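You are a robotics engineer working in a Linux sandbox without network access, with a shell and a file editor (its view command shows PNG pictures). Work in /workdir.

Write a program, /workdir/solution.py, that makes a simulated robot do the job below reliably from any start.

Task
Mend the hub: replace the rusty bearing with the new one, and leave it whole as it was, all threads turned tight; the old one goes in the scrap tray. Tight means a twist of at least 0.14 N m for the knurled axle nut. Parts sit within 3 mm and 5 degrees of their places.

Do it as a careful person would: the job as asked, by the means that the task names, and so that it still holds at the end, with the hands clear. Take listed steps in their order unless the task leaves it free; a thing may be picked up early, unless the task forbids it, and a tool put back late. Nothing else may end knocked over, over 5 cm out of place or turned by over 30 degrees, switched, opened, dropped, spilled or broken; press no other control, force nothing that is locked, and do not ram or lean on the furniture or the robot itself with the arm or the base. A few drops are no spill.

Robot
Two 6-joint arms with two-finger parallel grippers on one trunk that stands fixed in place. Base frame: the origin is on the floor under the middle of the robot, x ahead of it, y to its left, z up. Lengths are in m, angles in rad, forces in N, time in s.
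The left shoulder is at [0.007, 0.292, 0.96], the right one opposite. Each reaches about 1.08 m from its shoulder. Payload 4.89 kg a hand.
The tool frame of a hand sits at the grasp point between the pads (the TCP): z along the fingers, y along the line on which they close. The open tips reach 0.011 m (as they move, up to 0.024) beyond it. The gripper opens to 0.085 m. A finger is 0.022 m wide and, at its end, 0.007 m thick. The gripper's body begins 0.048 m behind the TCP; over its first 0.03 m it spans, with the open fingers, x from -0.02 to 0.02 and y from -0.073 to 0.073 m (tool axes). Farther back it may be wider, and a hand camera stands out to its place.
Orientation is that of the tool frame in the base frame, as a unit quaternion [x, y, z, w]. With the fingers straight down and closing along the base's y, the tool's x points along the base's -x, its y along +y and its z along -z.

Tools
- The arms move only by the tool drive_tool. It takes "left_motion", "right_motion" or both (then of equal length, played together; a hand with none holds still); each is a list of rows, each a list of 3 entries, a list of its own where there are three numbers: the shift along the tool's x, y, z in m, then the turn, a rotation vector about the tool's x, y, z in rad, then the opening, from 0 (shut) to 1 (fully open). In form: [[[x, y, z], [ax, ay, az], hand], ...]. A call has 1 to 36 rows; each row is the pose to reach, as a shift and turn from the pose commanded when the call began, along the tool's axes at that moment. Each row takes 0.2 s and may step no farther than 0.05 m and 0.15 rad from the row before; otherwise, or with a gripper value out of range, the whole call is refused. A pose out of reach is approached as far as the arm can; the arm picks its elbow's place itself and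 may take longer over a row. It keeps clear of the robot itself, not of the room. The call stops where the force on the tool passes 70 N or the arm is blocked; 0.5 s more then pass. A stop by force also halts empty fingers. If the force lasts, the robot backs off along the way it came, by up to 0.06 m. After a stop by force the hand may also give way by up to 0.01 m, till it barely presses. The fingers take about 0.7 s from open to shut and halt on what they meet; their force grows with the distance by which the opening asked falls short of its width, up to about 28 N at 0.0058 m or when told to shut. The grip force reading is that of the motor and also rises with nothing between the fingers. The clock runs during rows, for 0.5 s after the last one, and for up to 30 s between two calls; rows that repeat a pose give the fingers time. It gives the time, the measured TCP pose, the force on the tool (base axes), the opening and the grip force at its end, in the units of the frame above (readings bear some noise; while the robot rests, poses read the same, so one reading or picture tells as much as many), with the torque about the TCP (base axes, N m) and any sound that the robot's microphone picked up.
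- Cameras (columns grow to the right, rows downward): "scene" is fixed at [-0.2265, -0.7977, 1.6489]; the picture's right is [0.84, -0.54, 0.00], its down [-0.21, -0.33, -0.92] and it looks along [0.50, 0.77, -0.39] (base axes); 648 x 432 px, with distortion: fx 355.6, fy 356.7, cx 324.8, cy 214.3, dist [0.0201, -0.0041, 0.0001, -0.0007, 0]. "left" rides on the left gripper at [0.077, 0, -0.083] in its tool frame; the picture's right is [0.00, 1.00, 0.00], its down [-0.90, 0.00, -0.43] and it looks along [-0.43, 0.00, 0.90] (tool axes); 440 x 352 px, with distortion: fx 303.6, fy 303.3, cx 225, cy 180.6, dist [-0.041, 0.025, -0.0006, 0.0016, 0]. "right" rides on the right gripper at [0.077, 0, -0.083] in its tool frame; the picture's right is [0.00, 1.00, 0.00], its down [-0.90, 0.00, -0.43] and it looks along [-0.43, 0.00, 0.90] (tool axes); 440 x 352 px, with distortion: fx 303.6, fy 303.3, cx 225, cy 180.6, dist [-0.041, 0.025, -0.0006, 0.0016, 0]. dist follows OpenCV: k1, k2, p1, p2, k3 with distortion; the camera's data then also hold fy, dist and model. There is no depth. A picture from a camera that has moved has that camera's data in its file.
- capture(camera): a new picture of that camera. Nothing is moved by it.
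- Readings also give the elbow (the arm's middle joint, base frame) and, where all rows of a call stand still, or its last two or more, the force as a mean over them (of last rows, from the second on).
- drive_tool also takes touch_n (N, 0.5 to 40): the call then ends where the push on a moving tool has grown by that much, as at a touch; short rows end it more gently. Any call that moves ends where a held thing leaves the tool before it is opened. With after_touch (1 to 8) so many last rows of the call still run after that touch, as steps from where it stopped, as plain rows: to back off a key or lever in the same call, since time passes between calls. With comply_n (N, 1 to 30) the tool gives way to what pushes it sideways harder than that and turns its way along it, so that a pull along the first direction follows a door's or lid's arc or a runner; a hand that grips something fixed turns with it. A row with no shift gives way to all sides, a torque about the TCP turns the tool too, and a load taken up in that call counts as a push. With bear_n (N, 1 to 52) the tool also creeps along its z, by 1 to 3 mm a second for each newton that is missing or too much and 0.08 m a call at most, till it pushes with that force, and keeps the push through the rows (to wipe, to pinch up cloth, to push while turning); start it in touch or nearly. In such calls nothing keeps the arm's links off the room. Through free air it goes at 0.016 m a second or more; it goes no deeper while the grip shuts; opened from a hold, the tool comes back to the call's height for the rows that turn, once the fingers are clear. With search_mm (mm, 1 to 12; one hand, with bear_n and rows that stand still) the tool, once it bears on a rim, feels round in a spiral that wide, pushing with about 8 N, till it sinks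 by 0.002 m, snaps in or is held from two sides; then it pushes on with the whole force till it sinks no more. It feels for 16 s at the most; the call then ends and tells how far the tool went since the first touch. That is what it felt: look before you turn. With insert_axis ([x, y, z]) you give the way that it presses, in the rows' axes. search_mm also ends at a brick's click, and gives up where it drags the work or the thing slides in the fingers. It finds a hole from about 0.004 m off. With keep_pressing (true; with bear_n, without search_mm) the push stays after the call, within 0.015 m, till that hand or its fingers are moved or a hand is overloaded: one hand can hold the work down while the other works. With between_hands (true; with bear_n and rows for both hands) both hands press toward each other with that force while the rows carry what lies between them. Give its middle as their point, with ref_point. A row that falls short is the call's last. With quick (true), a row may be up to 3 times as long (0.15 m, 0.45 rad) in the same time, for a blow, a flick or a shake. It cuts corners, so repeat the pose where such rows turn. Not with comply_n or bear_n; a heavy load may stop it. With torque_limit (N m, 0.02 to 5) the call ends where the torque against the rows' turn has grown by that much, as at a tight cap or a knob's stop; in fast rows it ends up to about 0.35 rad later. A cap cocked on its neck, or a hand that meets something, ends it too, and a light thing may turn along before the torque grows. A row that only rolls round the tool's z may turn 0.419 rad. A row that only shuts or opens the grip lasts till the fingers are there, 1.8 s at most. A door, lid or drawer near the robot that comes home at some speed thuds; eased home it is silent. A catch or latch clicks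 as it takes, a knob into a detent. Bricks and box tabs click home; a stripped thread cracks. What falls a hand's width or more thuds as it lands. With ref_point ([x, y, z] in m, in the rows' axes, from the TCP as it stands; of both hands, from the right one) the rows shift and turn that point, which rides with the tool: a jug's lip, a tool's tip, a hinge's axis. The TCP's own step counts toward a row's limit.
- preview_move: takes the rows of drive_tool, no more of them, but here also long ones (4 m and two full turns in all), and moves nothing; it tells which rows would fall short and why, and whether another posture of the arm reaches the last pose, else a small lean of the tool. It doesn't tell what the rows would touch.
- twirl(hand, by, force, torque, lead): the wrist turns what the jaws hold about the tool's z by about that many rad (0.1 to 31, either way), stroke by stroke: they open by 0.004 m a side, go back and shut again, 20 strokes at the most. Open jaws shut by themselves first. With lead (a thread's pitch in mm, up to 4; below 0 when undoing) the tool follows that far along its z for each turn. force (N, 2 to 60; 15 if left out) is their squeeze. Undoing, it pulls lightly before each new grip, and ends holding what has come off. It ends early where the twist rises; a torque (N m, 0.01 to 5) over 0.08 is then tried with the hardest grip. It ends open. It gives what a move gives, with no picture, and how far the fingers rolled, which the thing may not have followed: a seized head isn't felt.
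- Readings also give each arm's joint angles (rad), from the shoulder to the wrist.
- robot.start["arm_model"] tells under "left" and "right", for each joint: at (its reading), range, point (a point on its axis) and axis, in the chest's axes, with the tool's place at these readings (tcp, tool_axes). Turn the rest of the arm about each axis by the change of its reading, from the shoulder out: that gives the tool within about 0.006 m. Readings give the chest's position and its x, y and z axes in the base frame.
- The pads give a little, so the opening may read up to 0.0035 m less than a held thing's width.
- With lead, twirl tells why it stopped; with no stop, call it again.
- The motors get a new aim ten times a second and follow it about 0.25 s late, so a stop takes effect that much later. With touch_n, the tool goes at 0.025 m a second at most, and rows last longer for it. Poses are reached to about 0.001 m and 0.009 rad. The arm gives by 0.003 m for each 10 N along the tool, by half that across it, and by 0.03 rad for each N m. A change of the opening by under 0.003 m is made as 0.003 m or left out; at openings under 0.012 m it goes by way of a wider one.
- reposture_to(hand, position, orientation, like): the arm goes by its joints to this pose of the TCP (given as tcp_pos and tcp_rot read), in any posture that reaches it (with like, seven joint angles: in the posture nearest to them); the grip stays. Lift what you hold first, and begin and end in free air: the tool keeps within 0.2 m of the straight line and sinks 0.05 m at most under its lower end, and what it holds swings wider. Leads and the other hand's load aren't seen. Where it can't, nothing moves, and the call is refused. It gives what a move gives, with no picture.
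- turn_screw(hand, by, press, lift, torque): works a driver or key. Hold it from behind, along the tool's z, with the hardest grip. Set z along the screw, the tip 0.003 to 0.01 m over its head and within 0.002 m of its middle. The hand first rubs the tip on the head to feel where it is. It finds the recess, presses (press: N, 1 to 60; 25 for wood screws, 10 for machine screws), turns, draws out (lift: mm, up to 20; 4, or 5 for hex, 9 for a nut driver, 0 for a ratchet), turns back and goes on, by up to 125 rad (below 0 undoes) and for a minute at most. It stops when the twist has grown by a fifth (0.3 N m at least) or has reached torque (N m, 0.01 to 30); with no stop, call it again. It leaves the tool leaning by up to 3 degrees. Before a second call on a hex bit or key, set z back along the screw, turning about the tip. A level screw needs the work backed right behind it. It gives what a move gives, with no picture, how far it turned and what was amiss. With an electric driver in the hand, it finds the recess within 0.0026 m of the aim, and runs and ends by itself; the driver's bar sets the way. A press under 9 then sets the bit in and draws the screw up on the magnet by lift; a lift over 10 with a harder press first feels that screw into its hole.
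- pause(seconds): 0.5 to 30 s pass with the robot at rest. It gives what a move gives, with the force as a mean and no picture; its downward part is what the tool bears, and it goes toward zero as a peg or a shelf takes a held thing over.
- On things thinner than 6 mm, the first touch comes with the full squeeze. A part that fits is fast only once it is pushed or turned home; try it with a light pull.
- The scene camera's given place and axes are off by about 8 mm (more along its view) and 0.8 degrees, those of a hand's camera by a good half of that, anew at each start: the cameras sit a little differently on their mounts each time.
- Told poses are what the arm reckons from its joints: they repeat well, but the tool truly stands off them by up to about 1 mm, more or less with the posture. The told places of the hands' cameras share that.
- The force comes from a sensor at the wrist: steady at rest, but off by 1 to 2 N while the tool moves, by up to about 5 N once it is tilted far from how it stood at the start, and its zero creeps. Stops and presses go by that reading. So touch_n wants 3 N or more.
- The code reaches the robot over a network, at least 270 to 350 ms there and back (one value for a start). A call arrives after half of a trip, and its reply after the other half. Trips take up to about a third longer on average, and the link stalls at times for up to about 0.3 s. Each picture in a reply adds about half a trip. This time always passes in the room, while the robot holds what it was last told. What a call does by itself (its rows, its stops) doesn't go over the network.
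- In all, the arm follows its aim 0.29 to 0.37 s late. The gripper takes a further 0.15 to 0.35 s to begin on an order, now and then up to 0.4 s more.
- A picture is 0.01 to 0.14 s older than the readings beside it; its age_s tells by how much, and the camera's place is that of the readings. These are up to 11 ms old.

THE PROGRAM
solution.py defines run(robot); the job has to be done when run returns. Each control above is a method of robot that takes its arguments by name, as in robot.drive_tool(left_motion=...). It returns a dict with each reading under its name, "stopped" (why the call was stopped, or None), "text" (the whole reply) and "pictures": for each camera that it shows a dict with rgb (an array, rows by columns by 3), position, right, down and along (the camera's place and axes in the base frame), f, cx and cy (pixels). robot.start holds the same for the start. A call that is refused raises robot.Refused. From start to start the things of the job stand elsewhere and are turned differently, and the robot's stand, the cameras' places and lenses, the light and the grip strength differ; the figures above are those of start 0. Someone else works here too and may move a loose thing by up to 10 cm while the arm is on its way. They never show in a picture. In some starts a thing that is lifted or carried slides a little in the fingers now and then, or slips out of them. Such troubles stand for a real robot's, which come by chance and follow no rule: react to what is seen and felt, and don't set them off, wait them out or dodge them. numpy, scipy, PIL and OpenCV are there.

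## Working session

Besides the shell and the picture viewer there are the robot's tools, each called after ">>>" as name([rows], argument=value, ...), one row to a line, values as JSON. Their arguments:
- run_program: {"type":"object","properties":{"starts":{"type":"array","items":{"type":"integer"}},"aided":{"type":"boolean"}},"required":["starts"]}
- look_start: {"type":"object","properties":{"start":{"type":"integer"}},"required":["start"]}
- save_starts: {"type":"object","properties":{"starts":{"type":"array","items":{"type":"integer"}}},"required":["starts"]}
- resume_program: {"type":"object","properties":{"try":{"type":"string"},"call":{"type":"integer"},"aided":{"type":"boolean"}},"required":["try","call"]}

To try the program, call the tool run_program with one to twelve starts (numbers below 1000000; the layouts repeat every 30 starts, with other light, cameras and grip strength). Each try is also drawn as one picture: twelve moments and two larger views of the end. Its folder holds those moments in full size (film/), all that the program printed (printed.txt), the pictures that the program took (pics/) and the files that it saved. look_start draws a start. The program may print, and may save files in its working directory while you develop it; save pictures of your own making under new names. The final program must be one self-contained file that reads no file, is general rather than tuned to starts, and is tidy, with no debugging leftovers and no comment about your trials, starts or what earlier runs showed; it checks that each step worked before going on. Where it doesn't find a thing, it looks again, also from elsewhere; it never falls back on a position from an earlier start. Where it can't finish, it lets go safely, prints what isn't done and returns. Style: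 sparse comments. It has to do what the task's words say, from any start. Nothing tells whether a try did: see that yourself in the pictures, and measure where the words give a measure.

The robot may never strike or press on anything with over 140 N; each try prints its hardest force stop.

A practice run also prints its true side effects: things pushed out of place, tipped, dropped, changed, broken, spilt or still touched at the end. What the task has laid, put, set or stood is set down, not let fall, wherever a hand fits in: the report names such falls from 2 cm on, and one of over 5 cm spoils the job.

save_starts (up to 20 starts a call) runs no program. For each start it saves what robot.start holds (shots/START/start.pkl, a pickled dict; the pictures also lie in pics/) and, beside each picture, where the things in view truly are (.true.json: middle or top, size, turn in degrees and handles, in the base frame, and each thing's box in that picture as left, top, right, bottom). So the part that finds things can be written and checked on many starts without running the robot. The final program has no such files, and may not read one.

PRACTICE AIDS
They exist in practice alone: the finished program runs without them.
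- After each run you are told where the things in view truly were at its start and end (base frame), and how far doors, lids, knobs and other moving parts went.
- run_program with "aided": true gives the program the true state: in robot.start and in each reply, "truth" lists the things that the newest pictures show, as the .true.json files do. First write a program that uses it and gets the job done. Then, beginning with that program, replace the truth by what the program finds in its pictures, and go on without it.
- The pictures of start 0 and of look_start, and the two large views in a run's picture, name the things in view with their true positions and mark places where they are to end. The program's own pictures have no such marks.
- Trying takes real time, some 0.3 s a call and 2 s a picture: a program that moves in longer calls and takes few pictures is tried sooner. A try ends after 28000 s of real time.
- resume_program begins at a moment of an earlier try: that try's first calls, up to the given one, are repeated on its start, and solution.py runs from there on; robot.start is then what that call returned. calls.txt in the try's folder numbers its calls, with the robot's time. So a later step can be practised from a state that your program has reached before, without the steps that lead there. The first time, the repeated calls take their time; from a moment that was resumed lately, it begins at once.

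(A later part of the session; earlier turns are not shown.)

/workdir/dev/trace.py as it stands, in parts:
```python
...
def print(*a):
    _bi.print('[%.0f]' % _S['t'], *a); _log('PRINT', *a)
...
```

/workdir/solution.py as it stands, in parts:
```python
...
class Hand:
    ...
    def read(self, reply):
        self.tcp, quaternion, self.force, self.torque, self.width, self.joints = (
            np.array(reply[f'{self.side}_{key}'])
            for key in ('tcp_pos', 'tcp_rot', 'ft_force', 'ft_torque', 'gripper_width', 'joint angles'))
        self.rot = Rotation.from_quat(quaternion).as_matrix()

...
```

```bash
cd /workdir && sed -n 420,860p solution.py
```

```text
    ends = body, body.turned_over()
    if body.shape != SHELL:
        return max(ends, key=lambda end: end.rot[:, 2] @ was.rot[:, 2])
    view, end = max(product(views, ends), key=lambda pair: unit(pair[0].eye - body.middle) @ pair[1].rot[:, 2])
    face = np.array([circle(24) * radius + Z * SHELL.height for radius in (0.011, 0.014, 0.017)])
    red = sample(view.rgb, view.project(face @ end.rot.T + end.foot))[..., 0]
    return end if red.std() < 0.17 * red.mean() else ends[end is body]


# ---------------------------------------------------------------- arms

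DOWN = np.diag([-1.0, 1.0, -1.0])
FULL_OPENING = 0.085
CARRY = 0.007    # m a row, with a load
CREEP = 0.0012   # m a row, where a touch is expected
# Camera, its bracket and the gripper's base as balls (x, y, z, radius) in the tool frame.
WRIST_BALLS = np.array([(0.08, 0, -0.092, 0.028), (0.045, 0, -0.11, 0.025), (0, 0, -0.11, 0.042)])
LINK_RADIUS = 0.06


def pointing(yaw, pitch=0.0):
    """Tool axes with the fingers down and leaning toward the heading; the camera is behind."""
    return spin(Z * yaw) @ spin(-Y * pitch) @ DOWN


def filled(boxes):
    grids = [np.meshgrid(*[np.linspace(a, b, int((b - a) / 0.007) + 2) for a, b in np.reshape(solid, (3, 2))])
             for solid in boxes]
    return np.vstack([np.stack(grid, -1).reshape(-1, 3) for grid in grids])


class Hand:
    """One arm. Its rows count from the pose last commanded, so that is kept in `aim` and `aim_rot`."""

    def __init__(self, robot, side):
        self.robot, self.side = robot, side
        model = {key: np.array(value) for key, value in robot.start['arm_model'][side].items()}
        chest, chest_axes = np.array(robot.start['chest position']), np.array(robot.start['chest axes'])
        self.home, self.limits = model['at'], model['range']
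        self.pivots, self.hinges = chest + model['point'] @ chest_axes, model['axis'] @ chest_axes
        self.home_tcp, self.home_rot = chest + model['tcp'] @ chest_axes, (model['tool_axes'] @ chest_axes).T
        self.roll_sign = np.sign(self.hinges[-1] @ self.home_rot[:, 2])
        self.rest_at = self.pivots[0] * [0, 1.2, 1] + [0.38, 0, 0.24]
        self.mount, self.calibrated = np.zeros(6), False
        self.load = None   # the held body, in the tool frame
        self.read(robot.start)
        self.aim, self.aim_rot, self.opening = self.tcp, self.rot, FULL_OPENING
        self.clear_z = self.tcp[2] - 0.03   # over this, nothing is in the way

    def read(self, reply):
        self.tcp, quaternion, self.force, self.torque, self.width, self.joints = (
            np.array(reply[f'{self.side}_{key}'])
            for key in ('tcp_pos', 'tcp_rot', 'ft_force', 'ft_torque', 'gripper_width', 'joint angles'))
        self.rot = Rotation.from_quat(quaternion).as_matrix()

    def held(self, pose=None):
        tcp, rot = pose or (self.tcp, self.rot)
        return Body(self.load.shape, tcp + rot @ self.load.foot, rot @ self.load.rot)

    def look(self):
        picture = self.robot.capture(camera=self.side)['pictures'][self.side]
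        return View(picture, self.tcp, self.width, self.mount)

    def solve(self, tcp, rot):
        """Joint angles and the joints' places for a pose, or None if it is out of reach."""
        joints = self.home.copy()
        roll = self.home_rot.T @ rot
        joints[-1] += self.roll_sign * np.arctan2(roll[1, 0] - roll[0, 1], roll[0, 0] + roll[1, 1])
        for _ in range(30):
            turn, shift, pivots, hinges = np.eye(3), np.zeros(3), np.zeros((7, 3)), np.zeros((7, 3))
            for k, angle in enumerate(joints - self.home):
                pivots[k], hinges[k] = turn @ self.pivots[k] + shift, turn @ self.hinges[k]
                step = spin(hinges[k] * angle)
                turn, shift = step @ turn, step @ (shift - pivots[k]) + pivots[k]
            at = turn @ self.home_tcp + shift
            error = np.append(tcp - at, 0.3 * rotvec(rot @ (turn @ self.home_rot).T))
            if np.linalg.norm(error) < 0.001:
                joints[-1] = (joints[-1] + np.pi) % (2 * np.pi) - np.pi
                room = np.minimum(joints - self.limits[:, 0], self.limits[:, 1] - joints)
                return (joints, pivots) if np.all(room[self.limits[:, 1] > 0] > 0.25) else None
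            rates = np.vstack([np.cross(hinges, at - pivots).T, 0.3 * hinges.T])
            change = rates.T @ np.linalg.solve(rates @ rates.T + 1e-4 * np.eye(6), error)
            joints += change * min(1, 0.4 / np.abs(change).max())
        return None

    def clearances(self, tcp, rot, opening, bodies, top):
        """Least gaps of the fingers and of the rest of the arm, coming down to a pose from above."""
        solved = self.solve(tcp, rot)
        if solved is None or self.solve(tcp * FLAT + Z * max(self.crossing(rot), tcp[2]), rot) is None:
            return -1, -1
        boxes = gripper(opening).boxes
        fingers, palm = (filled(part) @ rot.T + tcp for part in (boxes[:4], boxes[4:]))
        links = np.vstack([np.linspace(a, b, 7) for a, b in zip(solved[1][3:], solved[1][4:])])
        rest = np.vstack([palm, WRIST_BALLS[:, :3] @ rot.T + tcp, links])
        radii = np.concatenate([np.zeros(len(palm)), WRIST_BALLS[:, 3], np.full(len(links), LINK_RADIUS)])
        lifts = Z * np.array([0, 0.015, 0.04, 0.08])[:, None, None]
        return (min(fingers[:, 2].min() - top + 0.002, *(b.distance(fingers + lifts).min() for b in bodies)),
                min((rest[:, 2] - radii).min() - top, *((b.distance(rest + lifts) - radii).min() for b in bodies)))

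    def crossing(self, rot):
        """The height of the TCP at which the hand and its load pass over everything."""
        hang = 0.026
        if self.load:
            ends = self.load.foot + np.outer((0, self.load.shape.height), self.load.rot[:, 2])
            for r in (rot, self.aim_rot):
                rim = self.load.shape.radius * np.linalg.norm((r @ self.load.rot)[:2, 2])
                hang = max(hang, rim - (ends @ r.T)[:, 2].min())
        return self.clear_z + hang

    def row(self, tcp, rot, share=1.0):
        shift, turn = self.aim_rot.T @ (tcp - self.aim), rotvec(self.aim_rot.T @ rot)
        return [(shift * share).tolist(), (turn * share).tolist(), min(1.0, float(self.opening) / FULL_OPENING)]

    def drive(self, rows, **options):
        reply = self.robot.drive_tool(**{f'{self.side}_motion': rows}, **options)
        self.read(reply)
        self.aim, self.aim_rot = self.tcp, self.rot
        stop = reply['stopped'] or ''
        if self.load and self.opening == 0 and ('left the tool' in stop or self.width < self.load.shape.width - 0.005):
            raise Mishap(f'the {self.load.shape.name} slipped')
        return stop

    def move(self, tcp=None, rot=None, opening=None, step=0.04, hold=0, **options):
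        """Move straight to a pose; return whether a touch that was asked for ended the move."""
        tcp, rot = self.aim if tcp is None else tcp, self.aim_rot if rot is None else rot
        self.opening = self.opening if opening is None else opening
        shift, turn, _ = self.row(tcp, rot)
        count = int(max(np.linalg.norm(shift) / step, np.linalg.norm(turn) / 0.13)) + 1
        if count + hold > 36:
            part = self.aim + (tcp - self.aim) * 30 / count, self.aim_rot @ spin(np.array(turn) * 30 / count)
            return self.move(*part, step=step, **options) or self.move(tcp, rot, step=step, hold=hold, **options)
        start, way = self.aim, tcp - self.aim
        stop = self.drive([self.row(tcp, rot, min(k / count, 1)) for k in range(1, count + hold + 1)], **options)
        if 'as much as was asked' in stop:
            self.aim, self.aim_rot = start + unit(way) * (unit(way) @ (self.tcp - start)), rot
            return True
        miss, length = np.linalg.norm([self.tcp - tcp, way], axis=1)
        if stop:
            raise Mishap(stop)
        if miss > 0.003 + 0.02 * length + 0.0003 * np.linalg.norm(self.force):
            raise Short('the arm fell short')
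        self.aim_rot = rot
        if miss > 0.002 and length > 0.08:
            return self.move(tcp, step=step, **options)
        self.aim = tcp
        return False

    def trim(self, tcp):
        """Move to a place close by, and work off what the joints' friction leaves."""
        rot = self.aim_rot
        point = self.load.foot if self.load else Z * 0.02
        self.move(tcp)
        for _ in range(4):
            error = tcp + rot @ point - (self.tcp + self.rot @ point)
            if apart(error, 0) < 0.0004:
                break
            self.move(self.aim + 0.7 * error)

    def rise(self, height):
        if self.aim[2] < height - 0.002:
            with suppress(Short):
                self.move(self.aim * FLAT + Z * height, step=CARRY if self.load else 0.02)

    def go(self, tcp, rot, opening=None):
        """Rise clear, cross over and come down to a pose; gently with a load."""
        height, step = self.crossing(rot), CARRY if self.load else 0.04
        over = tcp * FLAT + Z * max(height, tcp[2])
        self.rise(height)
        solved = self.solve(tcp, rot)
        roll = (solved[0][-1] - self.joints[-1]) * self.roll_sign if solved else 0
        if abs(roll) > 2.2:
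            self.move((self.aim + over) / 2, self.aim_rot @ spin(Z * roll / 2), step=step)
        self.move(over, rot, opening, step)
        if tcp[2] < height and self.move(tcp, step=0.005, touch_n=7):
            raise Mishap('something is in the way')

    def reaches(self, tcp, rot):
        rows = [self.row(tcp * FLAT + Z * max(self.crossing(rot), tcp[2]), rot), self.row(tcp, rot)]
        text = self.robot.preview_move(**{f'{self.side}_motion': rows})['text']
        return 'fall short' not in text

    def search(self):
        """Press the load down and feel round till it sinks onto the axle."""
        still = [self.row(self.aim, self.aim_rot)] * 3
        self.drive(still, bear_n=8, search_mm=5, insert_axis=(-self.aim_rot[2]).tolist())

    def twirl(self, **options):
        reply = self.robot.twirl(hand=self.side, **options)
        self.read(reply)
        self.aim, self.aim_rot = self.tcp, self.rot
        self.opening = 0 if self.width < NUT.width + 0.002 else self.width
        return reply['text']

    def rest(self):
        self.go(self.rest_at, DOWN, FULL_OPENING)


# ---------------------------------------------------------------- finding things

CELL = 0.002
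CLOSE, WIDE = 0.2, 0.33   # heights of the TCP over the top for a look
LOOKOUTS = [((-0.03, 0), 0), ((0.08, 0.14), 0), ((0.06, -0.15), 0), ((-0.1, 0.15), 0), ((-0.1, -0.15), 0),
            ((0.2, 0.22), 0), ((0.05, 0), -1.3), ((0.05, 0), 1.3), ((-0.05, 0.15), -1.3), ((-0.05, -0.15), 1.3)]
GOOD, FAIR = 0.55, 0.3


class Bench:
    """What is known of the things on the top, and the looks that keep it true."""

    def __init__(self, robot):
        self.right, self.left = Hand(robot, 'right'), Hand(robot, 'left')
        self.hand = self.right
        self.at = {}
        self.wary = False   # something went wrong, so the next part is looked at from all round

    @property
    def hub(self):
        return self.at[VISE].foot

    @property
    def top(self):
        return self.hub[2]

    def on_axle(self, body):
        return bool(body.shape.seat) and apart(body.middle, self.hub) < 0.005 and not body.grounded

    def seated(self, body):
        off = abs(body.foot[2] - self.top - body.shape.seat)
        return self.on_axle(body) and off < (0.0025 if body.shape == NUT else 0.004)

    def in_tray(self, body):
        tray = self.at.get(TRAY)
        return bool(tray) and np.all(np.abs((body.middle - tray.middle) @ tray.rot) < (0.034, 0.042, 0.012))

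    def stack(self):
        return [self.at[VISE], self.at[AXLE], *(body for body in self.at.values() if self.on_axle(body))]

    def others(self, shape=None):
        absent = (shape, self.hand.load and self.hand.load.shape)
        return [replace(body, shape=TRAY_WALLS) if body.shape == TRAY else body
                for body in self.at.values() if body.shape not in absent]

    def overlook(self, point, height, yaw=0.0, pitch=0.0, side=0.0):
        """Take a picture of a point, leaning toward it if it is too far; None if out of reach."""
        hand = self.hand
        outward = unit((point - hand.pivots[0]) * FLAT)
        for lean in (0, 0.2, 0.4, 0.56):
            rot = spin(np.cross(outward, Z) * lean) @ pointing(yaw, pitch)
            eye, ray = rot @ (CAMERA_AT + Y * side), rot @ (Z - 0.36 * X)
            tcp = point - eye - ray * (point[2] - eye[2] - self.top - height) / ray[2]
            if ray[2] < -0.5 and min(hand.clearances(tcp, rot, FULL_OPENING, self.others(), self.top)) > 0.01:
                with suppress(Short):
                    hand.go(tcp, rot, None if hand.load else FULL_OPENING)
                return hand.look()
        return None

    def find_hub(self):
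        """Find the whole hub from high up, at whatever height it stands."""
        hand, chest = self.hand, self.hand.pivots[0, 2]
        for x, y in ((0.55, -0.15), (0.68, -0.15), (0.5, 0.1), (0.5, -0.4), (0.42, -0.15)):
            hand.go(np.array([x, y, chest + 0.28]), DOWN)
            view, found = hand.look(), []
            for z in chest - np.array([0.01, 0.06, 0.11, 0.16, 0.21]):
                for point, yaw in product(view.blobs('blue', z + 0.02, (), (0.003, 0.02)), (0, 0.8, 1.6, 2.4)):
                    foot, rot = point - Z * 0.02, spin(Z * yaw)
                    group = [Body(shape, foot + Z * shape.seat, rot) for shape in (VISE, AXLE, SHELL, COVER, NUT)]
                    share = fit([view], group, (), (0.02, 0.02, 0.03), (0, 0, 0.3), reaches=(16, 10, 6, 4, 2))
                    found.append((share * colour_match([view], group[2], group[3:]), group))
            score, group = max(found, key=lambda f: f[0], default=(0, None))
            if score > 0.45:
                self.at = {body.shape: body for body in group}
                return view
        raise Failure('the hub was not found')

    def calibrate(self, views=(), height_known=True):
        """Find how the hand's camera sits on its mount, from views of the vise all round."""
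        views = list(views)
        for height, yaw, pitch in ((0.22, 0, 0), (0.19, 1.4, 0), (0.19, -1.4, 0), (0.2, 0, 0.45), (0.19, 0, 0)):
            views += filter(None, [self.overlook(self.hub + Z * 0.09, height, yaw, pitch)])
        self.fit_camera(views, 0 if height_known else 0.01)
        return views

    def fit_camera(self, views, rise):
        group = self.stack()
        share = fit(views, group, [b for b in self.others() if b not in group], (0.01, 0.01, rise), (0, 0, 0.05),
                    camera=True, reaches=(20, 12, 8, 4, 2, 2))
        if share < 0.5:
            raise Mishap('the pictures of the hub do not agree')
        self.hand.calibrated = True

    def map_top(self):
        """Map the bare part of the top, and from it the foot of the leaflet behind."""
        xs, ys = np.arange(-0.26, 0.32, CELL), np.arange(-0.36, 0.36, CELL)
        self.grid = self.hub + np.stack(np.meshgrid(xs, ys, 0, indexing='ij'), -1)[:, :, 0]
        around = np.abs(apart(self.grid, self.hub) - 0.095) < 0.015
        bare = np.zeros_like(around)
        for offset, yaw in LOOKOUTS[:3]:
            view = self.overlook(self.hub + (*offset, 0), WIDE, yaw)
            if view:
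                plain = cv2.erode(view.plain(self.grid).astype(np.uint8), np.ones((3, 3)))
                labels = cv2.connectedComponents(plain, connectivity=4)[1]
                bare |= labels == 1 + np.argmax(np.bincount(labels[around], minlength=2)[1:])
        if not bare.any():
            raise Mishap('no bare place was seen')
        self.room = cv2.distanceTransform(np.pad(bare, 1).astype(np.uint8), cv2.DIST_L2, 5)[1:-1, 1:-1] * CELL
        self.bounds = np.array([self.grid[bare].min(0), self.grid[bare].max(0)])[:, :2]
        back = xs[len(xs) - 1 - np.argmax(bare[::-1], 0)]
        foot = np.median(back[(ys > -0.12) & (ys < 0.05)]) + 0.003
        end = ys[(ys > 0) & (back > foot + 0.02)].min(initial=ys[-1])
        self.at[LEAFLET] = Body(LEAFLET, self.hub + (foot, end, 0), spin(Y * LEAFLET_LEAN))

    def candidates(self, view, shape):
        """Places on the top where the thing's colour shows."""
        colour = 'dark' if shape == NUT else shape.colour
        hiding = [body for body in self.at.values() if body.shape != shape and (
            body.shape == LEAFLET or colour in ('black', 'dark') or colour == 'yellow' and body.shape in (TRAY, AXLE))]
        face = 1.3e-4 if shape == NUT else 2 * shape.radius * max(shape.height, 1.4 * shape.radius)
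        points = view.blobs(colour, self.top + min(shape.height / 2, 0.02), hiding, (0.08 * face, 3 * face))
        if shape == NUT:
            points += view.blobs('knurled', self.top + 0.01, hiding, (5e-4, 25e-4))
        points = [p for p in points if np.all((self.bounds[0] - 0.02 < p[:2]) & (p[:2] < self.bounds[1] + 0.06))]
        last = self.at.get(shape, self.at[VISE]).foot
        return sorted(points, key=lambda p: apart(p, last))[:4]

    def resting(self, shape, point, rot):
        """The thing standing or lying on the top, with its middle over a point."""
        upright = rot[2, 2] > 0.5
        middle = point * FLAT + Z * (self.top + (shape.height / 2 if upright else shape.radius))
        body = Body(shape, middle - rot[:, 2] * shape.height / 2, rot, upright)
        body.foot[2] += TRAY_FLOOR * (shape != TRAY and self.in_tray(body))
        return body

    def judge(self, views, body):
        """Fit a guess to the views, within the freedom that its support leaves, and score it."""
        shape, others, doubt = body.shape, self.others(body.shape), 0
        if shape == VISE:
            riders = [replace(b, foot=body.foot + (b.foot - self.hub), rot=body.rot) for b in self.stack()[1:]]
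            others = [b for b in others if b not in self.stack()] + riders
        if shape.boxes:
            share = fit(views, [body], others, (0.01, 0.01, 0), (0, 0, 0.2))
        elif self.on_axle(body):
            body.foot, body.rot = self.hub * FLAT + Z * body.foot[2], np.eye(3)
            share = fit(views, [body], others, (0, 0, 0.003), reaches=(5, 3, 2))
        elif body.grounded or abs(body.rot[2, 2]) < 1e-6:
            share = fit(views, [body], others, (0.008, 0.008, 0), (0, 0, 0 if body.grounded else 0.2))
            doubt = 0.25 * (body.gap(others) < -0.002)
        else:
            share = fit(views, [body], others, 0.008, 0.15)
            at_edge = np.abs(self.bounds - body.middle[:2]).min() < 0.045
            doubt = 0.1 if at_edge or body.gap(others) < 0.005 else 0.5   # it needs something to lean on
        in_sight = np.mean(np.concatenate([view.shows(body.rims(view.eye)[0][0], others) for view in views]))
        return share * (min(1, colour_match(views, body, others) / 0.45) * min(1, in_sight / 0.45)) ** 2 - doubt

    def recognise(self, views, shape, askew=False):
        """The thing as the views show it, or None: where expected, else standing elsewhere, or also askew."""
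        expected = [replace(self.at[shape])] if shape in self.at else []
        if shape.seat and views[0].shows(self.hub + Z * shape.seat):
            rises = np.arange(0, 0.017, 0.002) if shape == NUT else (0,)
            expected += [Body(shape, self.hub + Z * (shape.seat + rise), np.eye(3)) for rise in rises]
        seen = [(view, point) for view in views for point in self.candidates(view, shape)]
        standing = [self.resting(shape, point, spin(Z * yaw))
                    for (_, point), yaw in product(seen, (0, 0.8, 1.6, 2.4) if shape.boxes else (0,))]
        best, found = FAIR, None
        for guesses in (expected, standing, self.odd_guesses(seen, shape) if askew else ()):
            for guess in guesses:
                score = self.judge(views, guess)
                unlikely = shape.seat and not guess.grounded and (askew or self.wary)
                if score > max(best, GOOD if unlikely else 0):
                    best, found = score, guess
            if best > (0.9 if shape.boxes else GOOD) and not askew:
                break
        if askew and found and not self.on_axle(found):
            return way_up(views, found, self.at[shape] if shape == NUT else self.at[VISE])
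        return found

    def odd_guesses(self, seen, shape):
        """The part on its side or leaning, wherever two views' rays to its colour meet."""
        middles = []
        for (first, a), (second, b) in combinations(seen, 2):
            rays = np.stack([a - first.eye, second.eye - b], -1)
            along = np.linalg.lstsq(rays, second.eye - first.eye, rcond=None)[0]
            middle = first.eye + rays[:, 0] * along[0]
            meet = np.linalg.norm(middle - second.eye + rays[:, 1] * along[1]) < 0.008
            if meet and -0.01 < middle[2] - self.top < 0.1 and all(np.linalg.norm(middle - m) > 0.01 for m in middles):
                middles.append(middle)
        for middle in middles[:4]:
            for turn in circle(12)[:6] * np.pi / 2:
                yield self.resting(shape, middle, spin(turn))
            for turn in (np.zeros(3), *circle(6) * 0.55, *circle(8) * 1.1):
                yield Body(shape, middle - spin(turn)[:, 2] * shape.height / 2, spin(turn))

    def close_views(self, shape, point, yaw, sides=()):
        """Two or more pictures of a point from close by, or none."""
        at_hub = apart(point, self.hub) < 0.06
        stands = [(yaw, 0, 0.035), (yaw, 0.45 * at_hub, -0.035), *((side, 0.45, 0) for side in sides)]
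        views = list(filter(None, [self.overlook(point, CLOSE, *stand) for stand in stands]))
        if len(views) < 2:
            return []
        if at_hub and shape != VISE:
            self.note(self.recognise(views, VISE) or self.locate(VISE))
        return views

    def as_expected(self, body, point):
        if body.shape.boxes:
            return apart(body.middle, point) < 0.03
        was = self.at.get(body.shape)
        return self.on_axle(body) or not self.wary and was and was.grounded and apart(body.foot, was.foot) < 0.005

    def inspect(self, shape, point, yaw=0.0):
        """Look closely for the thing near a point, and from all round unless it is as expected."""
        views = self.close_views(shape, point, yaw)
        body = views and self.recognise(views, shape)
        if not body or not self.as_expected(body, point):
            places = [body.middle] if body else [p for view in views for p in self.candidates(view, shape)]
            views = places and self.close_views(shape, min(places, key=lambda p: apart(p, point)), yaw, (-1.3, 0, 1.3))
            body = views and self.recognise(views, shape, askew=bool(shape.seat))
        if not body:
            return None
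        self.note(body)
        for other in list(self.at.values()):
            if other.grounded and other.shape not in (shape, VISE) and not self.still_there(views[0], other):
                self.note(self.recognise(views, other.shape) or other)
        return body

    def still_there(self, view, body):
        """False only if the place is in plain sight and the thing is not in it."""
        others = self.others(body.shape)
        seen = view.shows(body.rims(view.eye)[-1][0], others)
        return seen.sum() < max(0.8 * len(seen), 20) or colour_match([view], body, others) > 0.15

    def note(self, body):
        if body.shape == VISE:
            if apart(body.foot, self.hub) < 0.0013:
                return
            for rider in self.stack()[1:]:
                rider.foot = rider.foot + body.foot - self.hub
            self.at[AXLE].rot = body.rot
        self.at[body.shape] = body

    def locate(self, shape):
        """Find a thing: where it last was, or else from further and further places."""
```

```bash
cd /workdir && sed -n 860,1310p solution.py
```

```text
        """Find a thing: where it last was, or else from further and further places."""
        body, tried = shape in self.at and self.inspect(shape, self.at[shape].middle), []
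        for offset, yaw in LOOKOUTS:
            view = not body and self.overlook(self.hub + (*offset, 0), WIDE, yaw)
            for point in self.candidates(view, shape) if view else ():
                if not body and sum(apart(point, p) < 0.025 for p in tried) < 2:
                    tried.append(point)
                    body = self.inspect(shape, point, yaw)
        if not body:
            raise Failure(f'the {shape.name} was not found')
        return body


# ---------------------------------------------------------------- the job

SLANT = 0.56   # a bearing is held aslant, or the palm would meet the axle before it is seated
STEEP = 0.8    # held so, a part can be both stood and laid on its side
ACROSS = np.pi / 2
ANY_PITCH = (0, SLANT / 2, SLANT, STEEP, ACROSS)
PLAY = 0.014   # how much wider than a part the fingers open
TWIST = 0.2    # N m that the nut must bear without turning
TRIES = 20


class Job(Bench):
    laid = run_down = tight = False

    def survey(self):
        self.left.rest()
        views = self.calibrate([self.find_hub()], height_known=False)
        self.map_top()
        rise = self.feel_top() - self.top
        for body in self.at.values():
            body.foot = body.foot + Z * rise
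        self.fit_camera(views, 0)
        self.right.clear_z = self.left.clear_z = self.top + AXLE.height + 0.012
        self.locate(TRAY)
        self.locate(NEW)
        for shape in (RUSTY, SPACER):
            self.at[shape] = Body(shape, self.hub + Z * shape.seat, np.eye(3))

    def feel_top(self):
        hand, spot = self.hand, self.free_spots()[0]
        hand.go(spot + Z * (tip_reach(0) + 0.01), DOWN, 0)
        if not hand.move(hand.aim - Z * 0.02, step=CREEP, touch_n=4):
            raise Mishap('the top was not felt where it was seen')
        return hand.tcp[2] - tip_reach(0)

    def free_spots(self):
        """Bare places near the hub, the best first; a slanted hand needs room in front of things."""
        points, room = self.grid[::5, ::5] * FLAT + Z * self.top, self.room[::5, ::5]
        things = [body for body in self.others() if body.shape != LEAFLET]
        room = np.min([room, *(body.distance(points) for body in things)], axis=0)
        spacing = np.min([apart((points - body.middle) * (0.45, 1, 0), 0) for body in things], axis=0)
        worth = np.minimum(room, 0.065) + np.minimum(spacing, 0.085) - 0.15 * apart(points, self.hub)
        worth[(room < 0.035) | (points[..., 0] > self.hub[0] + 0.03)] = -1
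        spots = []
        while worth.max() > -1:
            spots.append(points[np.unravel_index(worth.argmax(), worth.shape)])
            worth[apart(points, spots[-1]) < 0.035] = -1
        if not spots:
            raise Failure('there is no free place on the top')
        return spots

    def best_pose(self, hand, poses, width, part=None, play=PLAY):
        """Of poses (extra cost, tcp, rot) the most upright one in which the fingers can open and shut, or None."""
        poses = [(extra + np.arccos(-rot[2, 2].clip(-1, 1)) + 0.3 * np.linalg.norm(rotvec(rot @ DOWN)), tcp, rot)
                 for extra, tcp, rot in poses]
        clear, others = [], self.others(part and part.shape)
        for cost, tcp, rot in sorted(poses, key=lambda pose: pose[0]):
            if rot[2, 2] > -0.5 or len(clear) > 3 and cost > sorted(c[0] for c in clear)[3]:
                continue
            fingers, rest = hand.clearances(tcp, rot, width + play, [*others, part] if part else others, self.top)
            if fingers > 0.0005 and rest > 0.004 and min(hand.clearances(tcp, rot, width, others, self.top)) > 0:
                clear.append((cost + 150 * max(0, 0.004 - fingers) + 50 * max(0, 0.02 - rest), tcp, rot))
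        for _, tcp, rot in sorted(clear, key=lambda pose: pose[0])[:6]:
            if hand is not self.hand or hand.reaches(tcp, rot):
                return tcp, rot
        return None

    def grip_for(self, hand, body, pitches):
        """The TCP, axes and opening with which to take a part by its sides, or None."""
        shape, poses = body.shape, []
        for end in (body, body.turned_over()) if pitches == ANY_PITCH else (body,):
            level, wrong_end = end.tilt < 0.1, shape in SIDED and end is not body
            for pitch, heading, flip, inset in product(pitches, circle(24), (0, 1), (0, 0.004)):
                needless = flip and (level and not wrong_end or not pitch) or inset and level
                if needless or pitch == STEEP and not (flip or level) or wrong_end and pitch < STEEP:
                    continue
                rot = end.rot @ pointing(np.arctan2(heading[1], heading[0]), pitch)
                lead = np.interp(pitch, (0, SLANT, STEEP, ACROSS), (0.011, 0.003, 0.003, -0.008)) + inset
                corner = end.foot + end.rot @ (Z * (shape.height - shape.depth + inset / 2) - heading * lead)
                cost = pitch / 2 + 50 * inset + 2 * (pitch == ACROSS or wrong_end)
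                poses.append((cost, corner - rot @ (0.011, 0, tip_reach(shape.width)), rot @ spin(Z * np.pi * flip)))
        for play in (PLAY, PLAY / 2):
            pose = self.best_pose(hand, poses, shape.width, body, play)
            if pose:
                return (*pose, shape.width + play)
        return None

    def pose_for(self, place):
        """The pose in which the held part stands at a place, or None; if it can't be stood, it lies there."""
        hand, yaws = self.hand, np.arange(24) * np.pi / 12
        load, axis = hand.load, hand.load.rot[:, 2]
        if axis[2] < -0.5:
            poses = [(0, place - rot @ load.foot, rot) for rot in (spin(Z * yaw) @ load.rot.T for yaw in yaws)]
        else:
            poses = [(3 * max(0, rot[0] @ axis), place + Z * load.shape.radius - rot @ load.middle, rot)
                     for rot in (pointing(yaw, np.arctan(-axis[2] / (axis[0] + 1e-9))) for yaw in yaws)]
        return self.best_pose(hand, poses, load.shape.width)

    def use(self, hand):
        if hand is not self.hand:
            self.hand.rest()
            self.hand = hand
        if not hand.calibrated:
            self.calibrate()

    def reach_round(self, body, pitches=(0,)):
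        """Bring the open fingers round a part."""
        hand, shape = self.hand, body.shape
        grip = self.grip_for(hand, body, pitches)
        if grip is None:
            raise Failure(f'there is no way to grip the {shape.name}')
        tcp, rot, opening = grip
        hand.go(tcp + Z * 0.04, rot, opening)
        if body.grounded:
            view, near, others = hand.look(), replace(body), self.others(shape)
            fit([view], [near], others, (0.005, 0.005, 0))
            if colour_match([view], near, others) < 0.25 or apart(near.foot, body.foot) > 0.004:
                raise Mishap(f'the {shape.name} has been moved')
            tcp, body.foot = tcp + (near.foot - body.foot) / 2, (near.foot + body.foot) / 2
        if hand.move(tcp + Z * 0.004, step=0.003, touch_n=6):
            raise Mishap(f'something is in the way of the {shape.name}')
        hand.trim(tcp)

    def hold(self, body):
        hand = self.hand
        middle = hand.rot.T @ (body.middle - hand.tcp) * (1, 0, 1)
        rot = hand.aim_rot.T @ body.rot
        hand.load = Body(body.shape, middle - rot[:, 2] * body.shape.height / 2, rot)
        if rot[2, 2] > 0 and body.shape not in SIDED:
            hand.load = hand.load.turned_over()
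        del self.at[body.shape]

    def take(self, body, pitches):
        self.reach_round(body, pitches)
        self.hand.move(opening=0)
        if not -0.003 < self.hand.width - body.shape.width < 0.0015:
            raise Mishap(f'the {body.shape.name} was missed')
        on_axle = self.on_axle(body)
        self.hold(body)
        if on_axle:
            self.lift_off()

    def lift_off(self):
        hand = self.hand
        if hand.move(hand.aim * FLAT + Z * hand.crossing(hand.aim_rot), step=0.003, touch_n=9):
            self.let_go()
            raise Mishap('the part sticks on the axle')

    def let_go(self):
        hand = self.hand
        body, hand.load = hand.held(), None
        self.at[body.shape] = body
        hand.move(opening=body.shape.width + PLAY)

    def sits_true(self):
        """Look at the held part. If it has slid or tipped in the fingers, note how it sits now."""
        hand = self.hand
        view, was, body = hand.look(), hand.held(), hand.held()
        fit([view], [body], (), (0.003, 0.001, 0.003), (0, 0.1, 0), frame=hand.rot)
        slid, tipped = np.linalg.norm([body.middle - was.middle, body.rot[:, 2] - was.rot[:, 2]], axis=1)
        if colour_match([view], body, ()) < 0.2:
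            return False
        if slid < 0.0045 and tipped < (0.16 if body.shape == NUT else 0.08):
            return True
        hand.load = Body(body.shape, hand.rot.T @ (body.foot - hand.tcp), hand.rot.T @ body.rot)
        return False

    def set_down(self, spot, tray=None):
        """Stand the held part on a spot, by touch; False if the spot will not do."""
        hand, shape, pose = self.hand, self.hand.load.shape, None
        for _ in range(2):
            pose = self.pose_for(spot) or pose
            if pose is None:
                return False
            hand.go(pose[0] + Z * 0.05, pose[1])
            if self.sits_true():
                break
        if tray and not self.unmoved(tray):
            return False
        if not hand.move(pose[0] + Z * 0.012, step=0.004, touch_n=4):
            hand.move(pose[0] - Z * 0.012, step=CREEP, touch_n=4)
        early = hand.tcp[2] - pose[0][2]
        if not -0.011 < early < shape.depth:
            return False
        self.let_go()
        if self.at[shape].tilt < 0.5:
            self.at[shape] = Body(shape, spot, np.eye(3), True)
        return True

    def handy(self, spot):
        """Whether the held part, once set down there, can be taken up by its top again."""
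        pose = self.pose_for(spot)
        if pose is None:
            return False
        body = self.hand.held(pose)
        pitches = (SLANT, STEEP) if body.tilt > 0.5 else (SLANT,) if body.shape == NEW else (0,)
        return bool(self.grip_for(self.right, body, pitches))

    def put_aside(self):
        """Set the held part down where it is handy, else where it can be, at last just as it hangs."""
        hand, spots = self.hand, self.free_spots()
        if not any(self.set_down(spot) for spot in chain(filter(self.handy, spots), spots)):
            hand.go(spots[0] + Z * 0.12, DOWN)
            hand.move(spots[0] + Z * 0.02, step=CREEP, touch_n=4)
            self.let_go()

    def take_anyhow(self, body):
        """Take a part with whichever hand can."""
        shape = body.shape
        if self.on_axle(body):
            return self.take(body, (SLANT,) if shape in (RUSTY, NEW) else (0,))
        if not self.grip_for(self.hand, body, ANY_PITCH):
            if body.gap(self.others(shape)) < 0.015 and self.draw_clear(body):
                raise Mishap(f'the {shape.name} lay too close to something')
            self.use(self.left)
            body = self.locate(shape)
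        return self.take(body, ANY_PITCH)

    def draw_clear(self, body):
        """Take a lying part by its two ends and draw it away from its neighbours; False if there is no room."""
        hand, others, length = self.hand, self.others(body.shape), body.shape.height
        aside = unit(np.cross(body.rot[:, 2], Z))
        way = max((aside, -aside), key=lambda w: replace(body, foot=body.foot + 0.025 * w).gap(others))
        tip = body.middle + 0.005 * way - Z * 0.006
        rots = [pointing(np.arctan2(w[1], w[0]), pitch) for w, pitch in product((aside, -aside), (-0.4, 0, 0.4))]
        poses = [(0, tip + Z * 0.011 * abs(rot[2, 0]) - rot[:, 2] * tip_reach(length), rot) for rot in rots]
        pose = abs(body.rot[2, 2]) < 0.2 and self.best_pose(hand, poses, length, body)
        if pose:
            hand.go(*pose, length + PLAY)
            hand.move(opening=0)
            hand.move(hand.aim + 0.03 * way + Z * 0.001, step=0.002, touch_n=8)
            hand.move(opening=length + PLAY)
        return bool(pose)

    def park(self, body):
        if body.shape == NUT and self.on_axle(body):
            self.unscrew(body)
        else:
            self.take_anyhow(body)
        if self.hand.load:
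            self.put_aside()

    def unscrew(self, nut):
        """Give the nut some turns, and hold it if it comes off."""
        hand = self.hand
        self.reach_round(nut)
        if nut.foot[2] > self.top + NUT.seat + 0.01 and self.comes_off(nut):
            return
        hand.twirl(by=-25, force=30, lead=-PITCH_MM)
        if hand.opening == 0:
            self.hold(replace(nut, foot=hand.tcp - Z * (tip_reach(NUT.width) + 0.003)))
            self.lift_off()

    def comes_off(self, nut):
        """Pull lightly on the nut between the fingers, and lift it off if it follows."""
        hand, start = self.hand, self.hand.aim
        hand.move(opening=0)
        if hand.move(start + Z * 0.012, step=CREEP, touch_n=5):
            hand.move(start, opening=NUT.width + PLAY)
            return False
        self.hold(replace(nut, foot=nut.foot + Z * 0.012))
        self.lift_off()
        return True

    def scrap(self, body):
        self.locate(TRAY)
        self.laid = False
        self.take_anyhow(body)
        for _ in range(3):
            tray = self.at[TRAY]
            self.laid = self.set_down(tray.foot + Z * TRAY_FLOOR, tray)
            if self.laid:
                return
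            self.locate(TRAY)
        raise Mishap('the tray was not reached')

    def unmoved(self, body):
        view, now, others = self.hand.look(), replace(body), [*self.others(body.shape), self.hand.held()]
        fit([view], [now], others, (0.005, 0.005, 0))
        return colour_match([view], now, others) > 0.3 and apart(now.foot, body.foot) < 0.005

    def bring_to_axle(self, body):
        """Take a part and hold it just over the axle; False if it first had to be laid ready."""
        hand, shape = self.hand, body.shape
        pitches = (SLANT,) if shape == NEW else (0,)
        if not body.grounded or not self.grip_for(hand, body, pitches):
            self.park(body)
            return False
        self.take(body, pitches)
        pose = self.pose_for(self.hub + Z * shape.seat)
        if pose is None:
            raise Mishap('the way to the axle is not clear')
        over = pose[0] + Z * (AXLE.height - shape.seat + 0.005)
        hand.go(over + Z * 0.007, pose[1])
        if not self.sits_true():
            raise Mishap(f'the {shape.name} has shifted in the fingers')
        if not self.unmoved(self.at[VISE]):
            raise Mishap('the vise has been moved')
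        hand.trim(over)
        return True

    def slide_down(self, goal):
        """Lower the held part over the axle till its foot rests at about that height."""
        hand, rot, stuck = self.hand, self.hand.aim_rot, 0
        while stuck < 3:
            foot = hand.held().foot
            start = hand.aim + hand.aim_rot @ hand.load.foot
            hand.move(start * FLAT + Z * (goal - 0.005) - rot @ hand.load.foot, rot, step=CREEP, touch_n=5)
            if hand.held().foot[2] < goal + 0.0055:
                return
            hand.search()
            stuck += hand.held().foot[2] > foot[2] - 0.008
        raise Mishap(f'the {hand.load.shape.name} does not go onto the axle')

    def mount(self, body):
        if self.bring_to_axle(body):
            self.slide_down(self.top + body.shape.seat)
            self.let_go()

    def screw_on(self, nut):
        """Take the nut one stage further: onto the axle, down its thread, or tight."""
        hand = self.hand
        was_down, self.run_down = self.run_down, False
        if not self.on_axle(nut):
            if not self.bring_to_axle(nut):
                return
            self.slide_down(self.top + NUT.seat + 0.008)
            hand.search()
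            nut, hand.load = hand.held(), None
            self.at[NUT] = nut
        elif was_down and not self.seated(nut):
            return self.until(NUT, lambda body: body.grounded, self.park)
        else:
            self.reach_round(nut)
        if was_down:
            self.tight = self.bears_twist()
        else:
            text = hand.twirl(by=25, force=20, lead=PITCH_MM, torque=0.26)
            self.run_down = 'twist' in text or self.seated(nut)
        hand.move(opening=NUT.width + PLAY)
        if was_down and not self.tight and self.comes_off(nut):   # it takes no thread, so it is upside down
            self.put_aside()
            self.at[NUT] = self.at[NUT].turned_over()

    def bears_twist(self):
        """Turn the nut on by small steps till the wrist, at rest, feels the twist wanted."""
        hand, strong = self.hand, 0
        hand.move(hold=3)
        idle = hand.torque[2]
        hand.move(opening=0)
        for _ in range(50):
            hand.move(rot=hand.aim_rot @ spin(Z * 0.01), hold=2)
            strong += hand.torque[2] - idle > TWIST
            if strong == 2:
                return True
        return False

    def recover(self):
        """Get the hand empty and clear, setting down what it still holds."""
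        hand = self.hand
        for _ in range(3):
            try:
                if hand.load and abs(hand.width - hand.load.shape.width) < 0.005:
                    self.put_aside()
                elif hand.load:
                    body, hand.load = hand.held(), None
                    self.at[body.shape] = self.resting(body.shape, body.middle, np.eye(3))
                hand.move(opening=max(hand.width + 0.005, 0.046))
                hand.rise(hand.crossing(hand.aim_rot))
                return
            except Mishap as trouble:
                print(f'Setback: {trouble}.')
        raise Failure('the hand could not be freed')

    def attempt(self, step):
        try:
            step()
            return True
        except (Mishap, self.hand.robot.Refused) as trouble:
            print(f'Setback: {trouble}.')
            self.recover()
            return False

    def until(self, shape, there, act):
        """Look for a part and act on it, till a look shows it where it belongs."""
        def step():
            nonlocal done
            self.use(self.right)
            body = self.locate(shape)
            done = there(body)
            if not done:
                act(body)

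        done = False
        for _ in range(TRIES):
            self.wary = not self.attempt(step)
            if done:
                return
        raise Failure(f'the {shape.name} could not be brought to its place')

    def do(self, to_do):
        if not any(self.attempt(self.survey) for _ in range(3)):
            raise Failure('the hub could not be measured')
        while to_do:
            self.until(*to_do[0][1:])
            to_do.pop(0)

    def steps(self):
        def parked(body):
            return body.grounded

        def scrapped(body):
            return self.in_tray(body) and (self.laid or not self.grip_for(self.right, body, ANY_PITCH))

        def tight(body):
            return self.tight and self.seated(body)

        return [*((f'take off the {s.name}', s, parked, self.park) for s in (NUT, COVER, SHELL, SPACER)),
                ('take off the rusty bearing', RUSTY, scrapped, self.scrap),
                *((f'fit the {s.name}', s, self.seated, self.mount) for s in (NEW, SPACER, SHELL, COVER)),
                ('tighten the axle nut', NUT, tight, self.screw_on),
                ('leave the rusty bearing in the scrap tray', RUSTY, scrapped, self.scrap)]


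def run(robot):
    job = Job(robot)
    to_do = job.steps()
    try:
        job.do(to_do)
        print('The hub is mended.')
    except Failure as reason:
        print(f'Stopped, as {reason}. Not done:', '; '.join(step[0] for step in to_do) + '.')
    try:
        if job.hand.load:
            job.recover()
        job.hand.rest()
    except (Mishap, Failure, robot.Refused) as reason:
        print(f'The hand could not be put away: {reason}.')
```

```bash
cd /workdir && python3 - <<'E'
import ast,re,collections
src=open('solution.py').read()
t=ast.parse(src)
names=set()
for n in ast.walk(t):
    if isinstance(n,(ast.FunctionDef,ast.ClassDef)): names.add(n.name)
    if isinstance(n,ast.Name) and isinstance(n.ctx,ast.Store): names.add(n.id)
    if isinstance(n,ast.Attribute) and isinstance(n.ctx,ast.Store): names.add(n.attr)
    if isinstance(n,ast.arg): names.add(n.arg)
    if isinstance(n,ast.alias): names.add(n.asname or n.name)
for n in sorted(names):
    if len(re.findall(r'\b'+re.escape(n)+r'\b',src))<2: print('once:',n)
# unused locals
for f in ast.walk(t):
    if isinstance(f,ast.FunctionDef):
        st={n.id for n in ast.walk(f) if isinstance(n,ast.Name) and isinstance(n.ctx,ast.Store)}|{a.arg for a in f.args.args}
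        ld={n.id for n in ast.walk(f) if isinstance(n,ast.Name) and isinstance(n.ctx,ast.Load)}
        u=st-ld-{'_','self'}
        if u: print(f.name,u)
E
grep -nE "truth|open\(|pickle|imwrite|sleep|trace" solution.py; md5sum solution.py; cp solution.py final_027.py.txt
```

```text
once: run
8e9123fbef012339a82cacc2996cd0ed  solution.py
```

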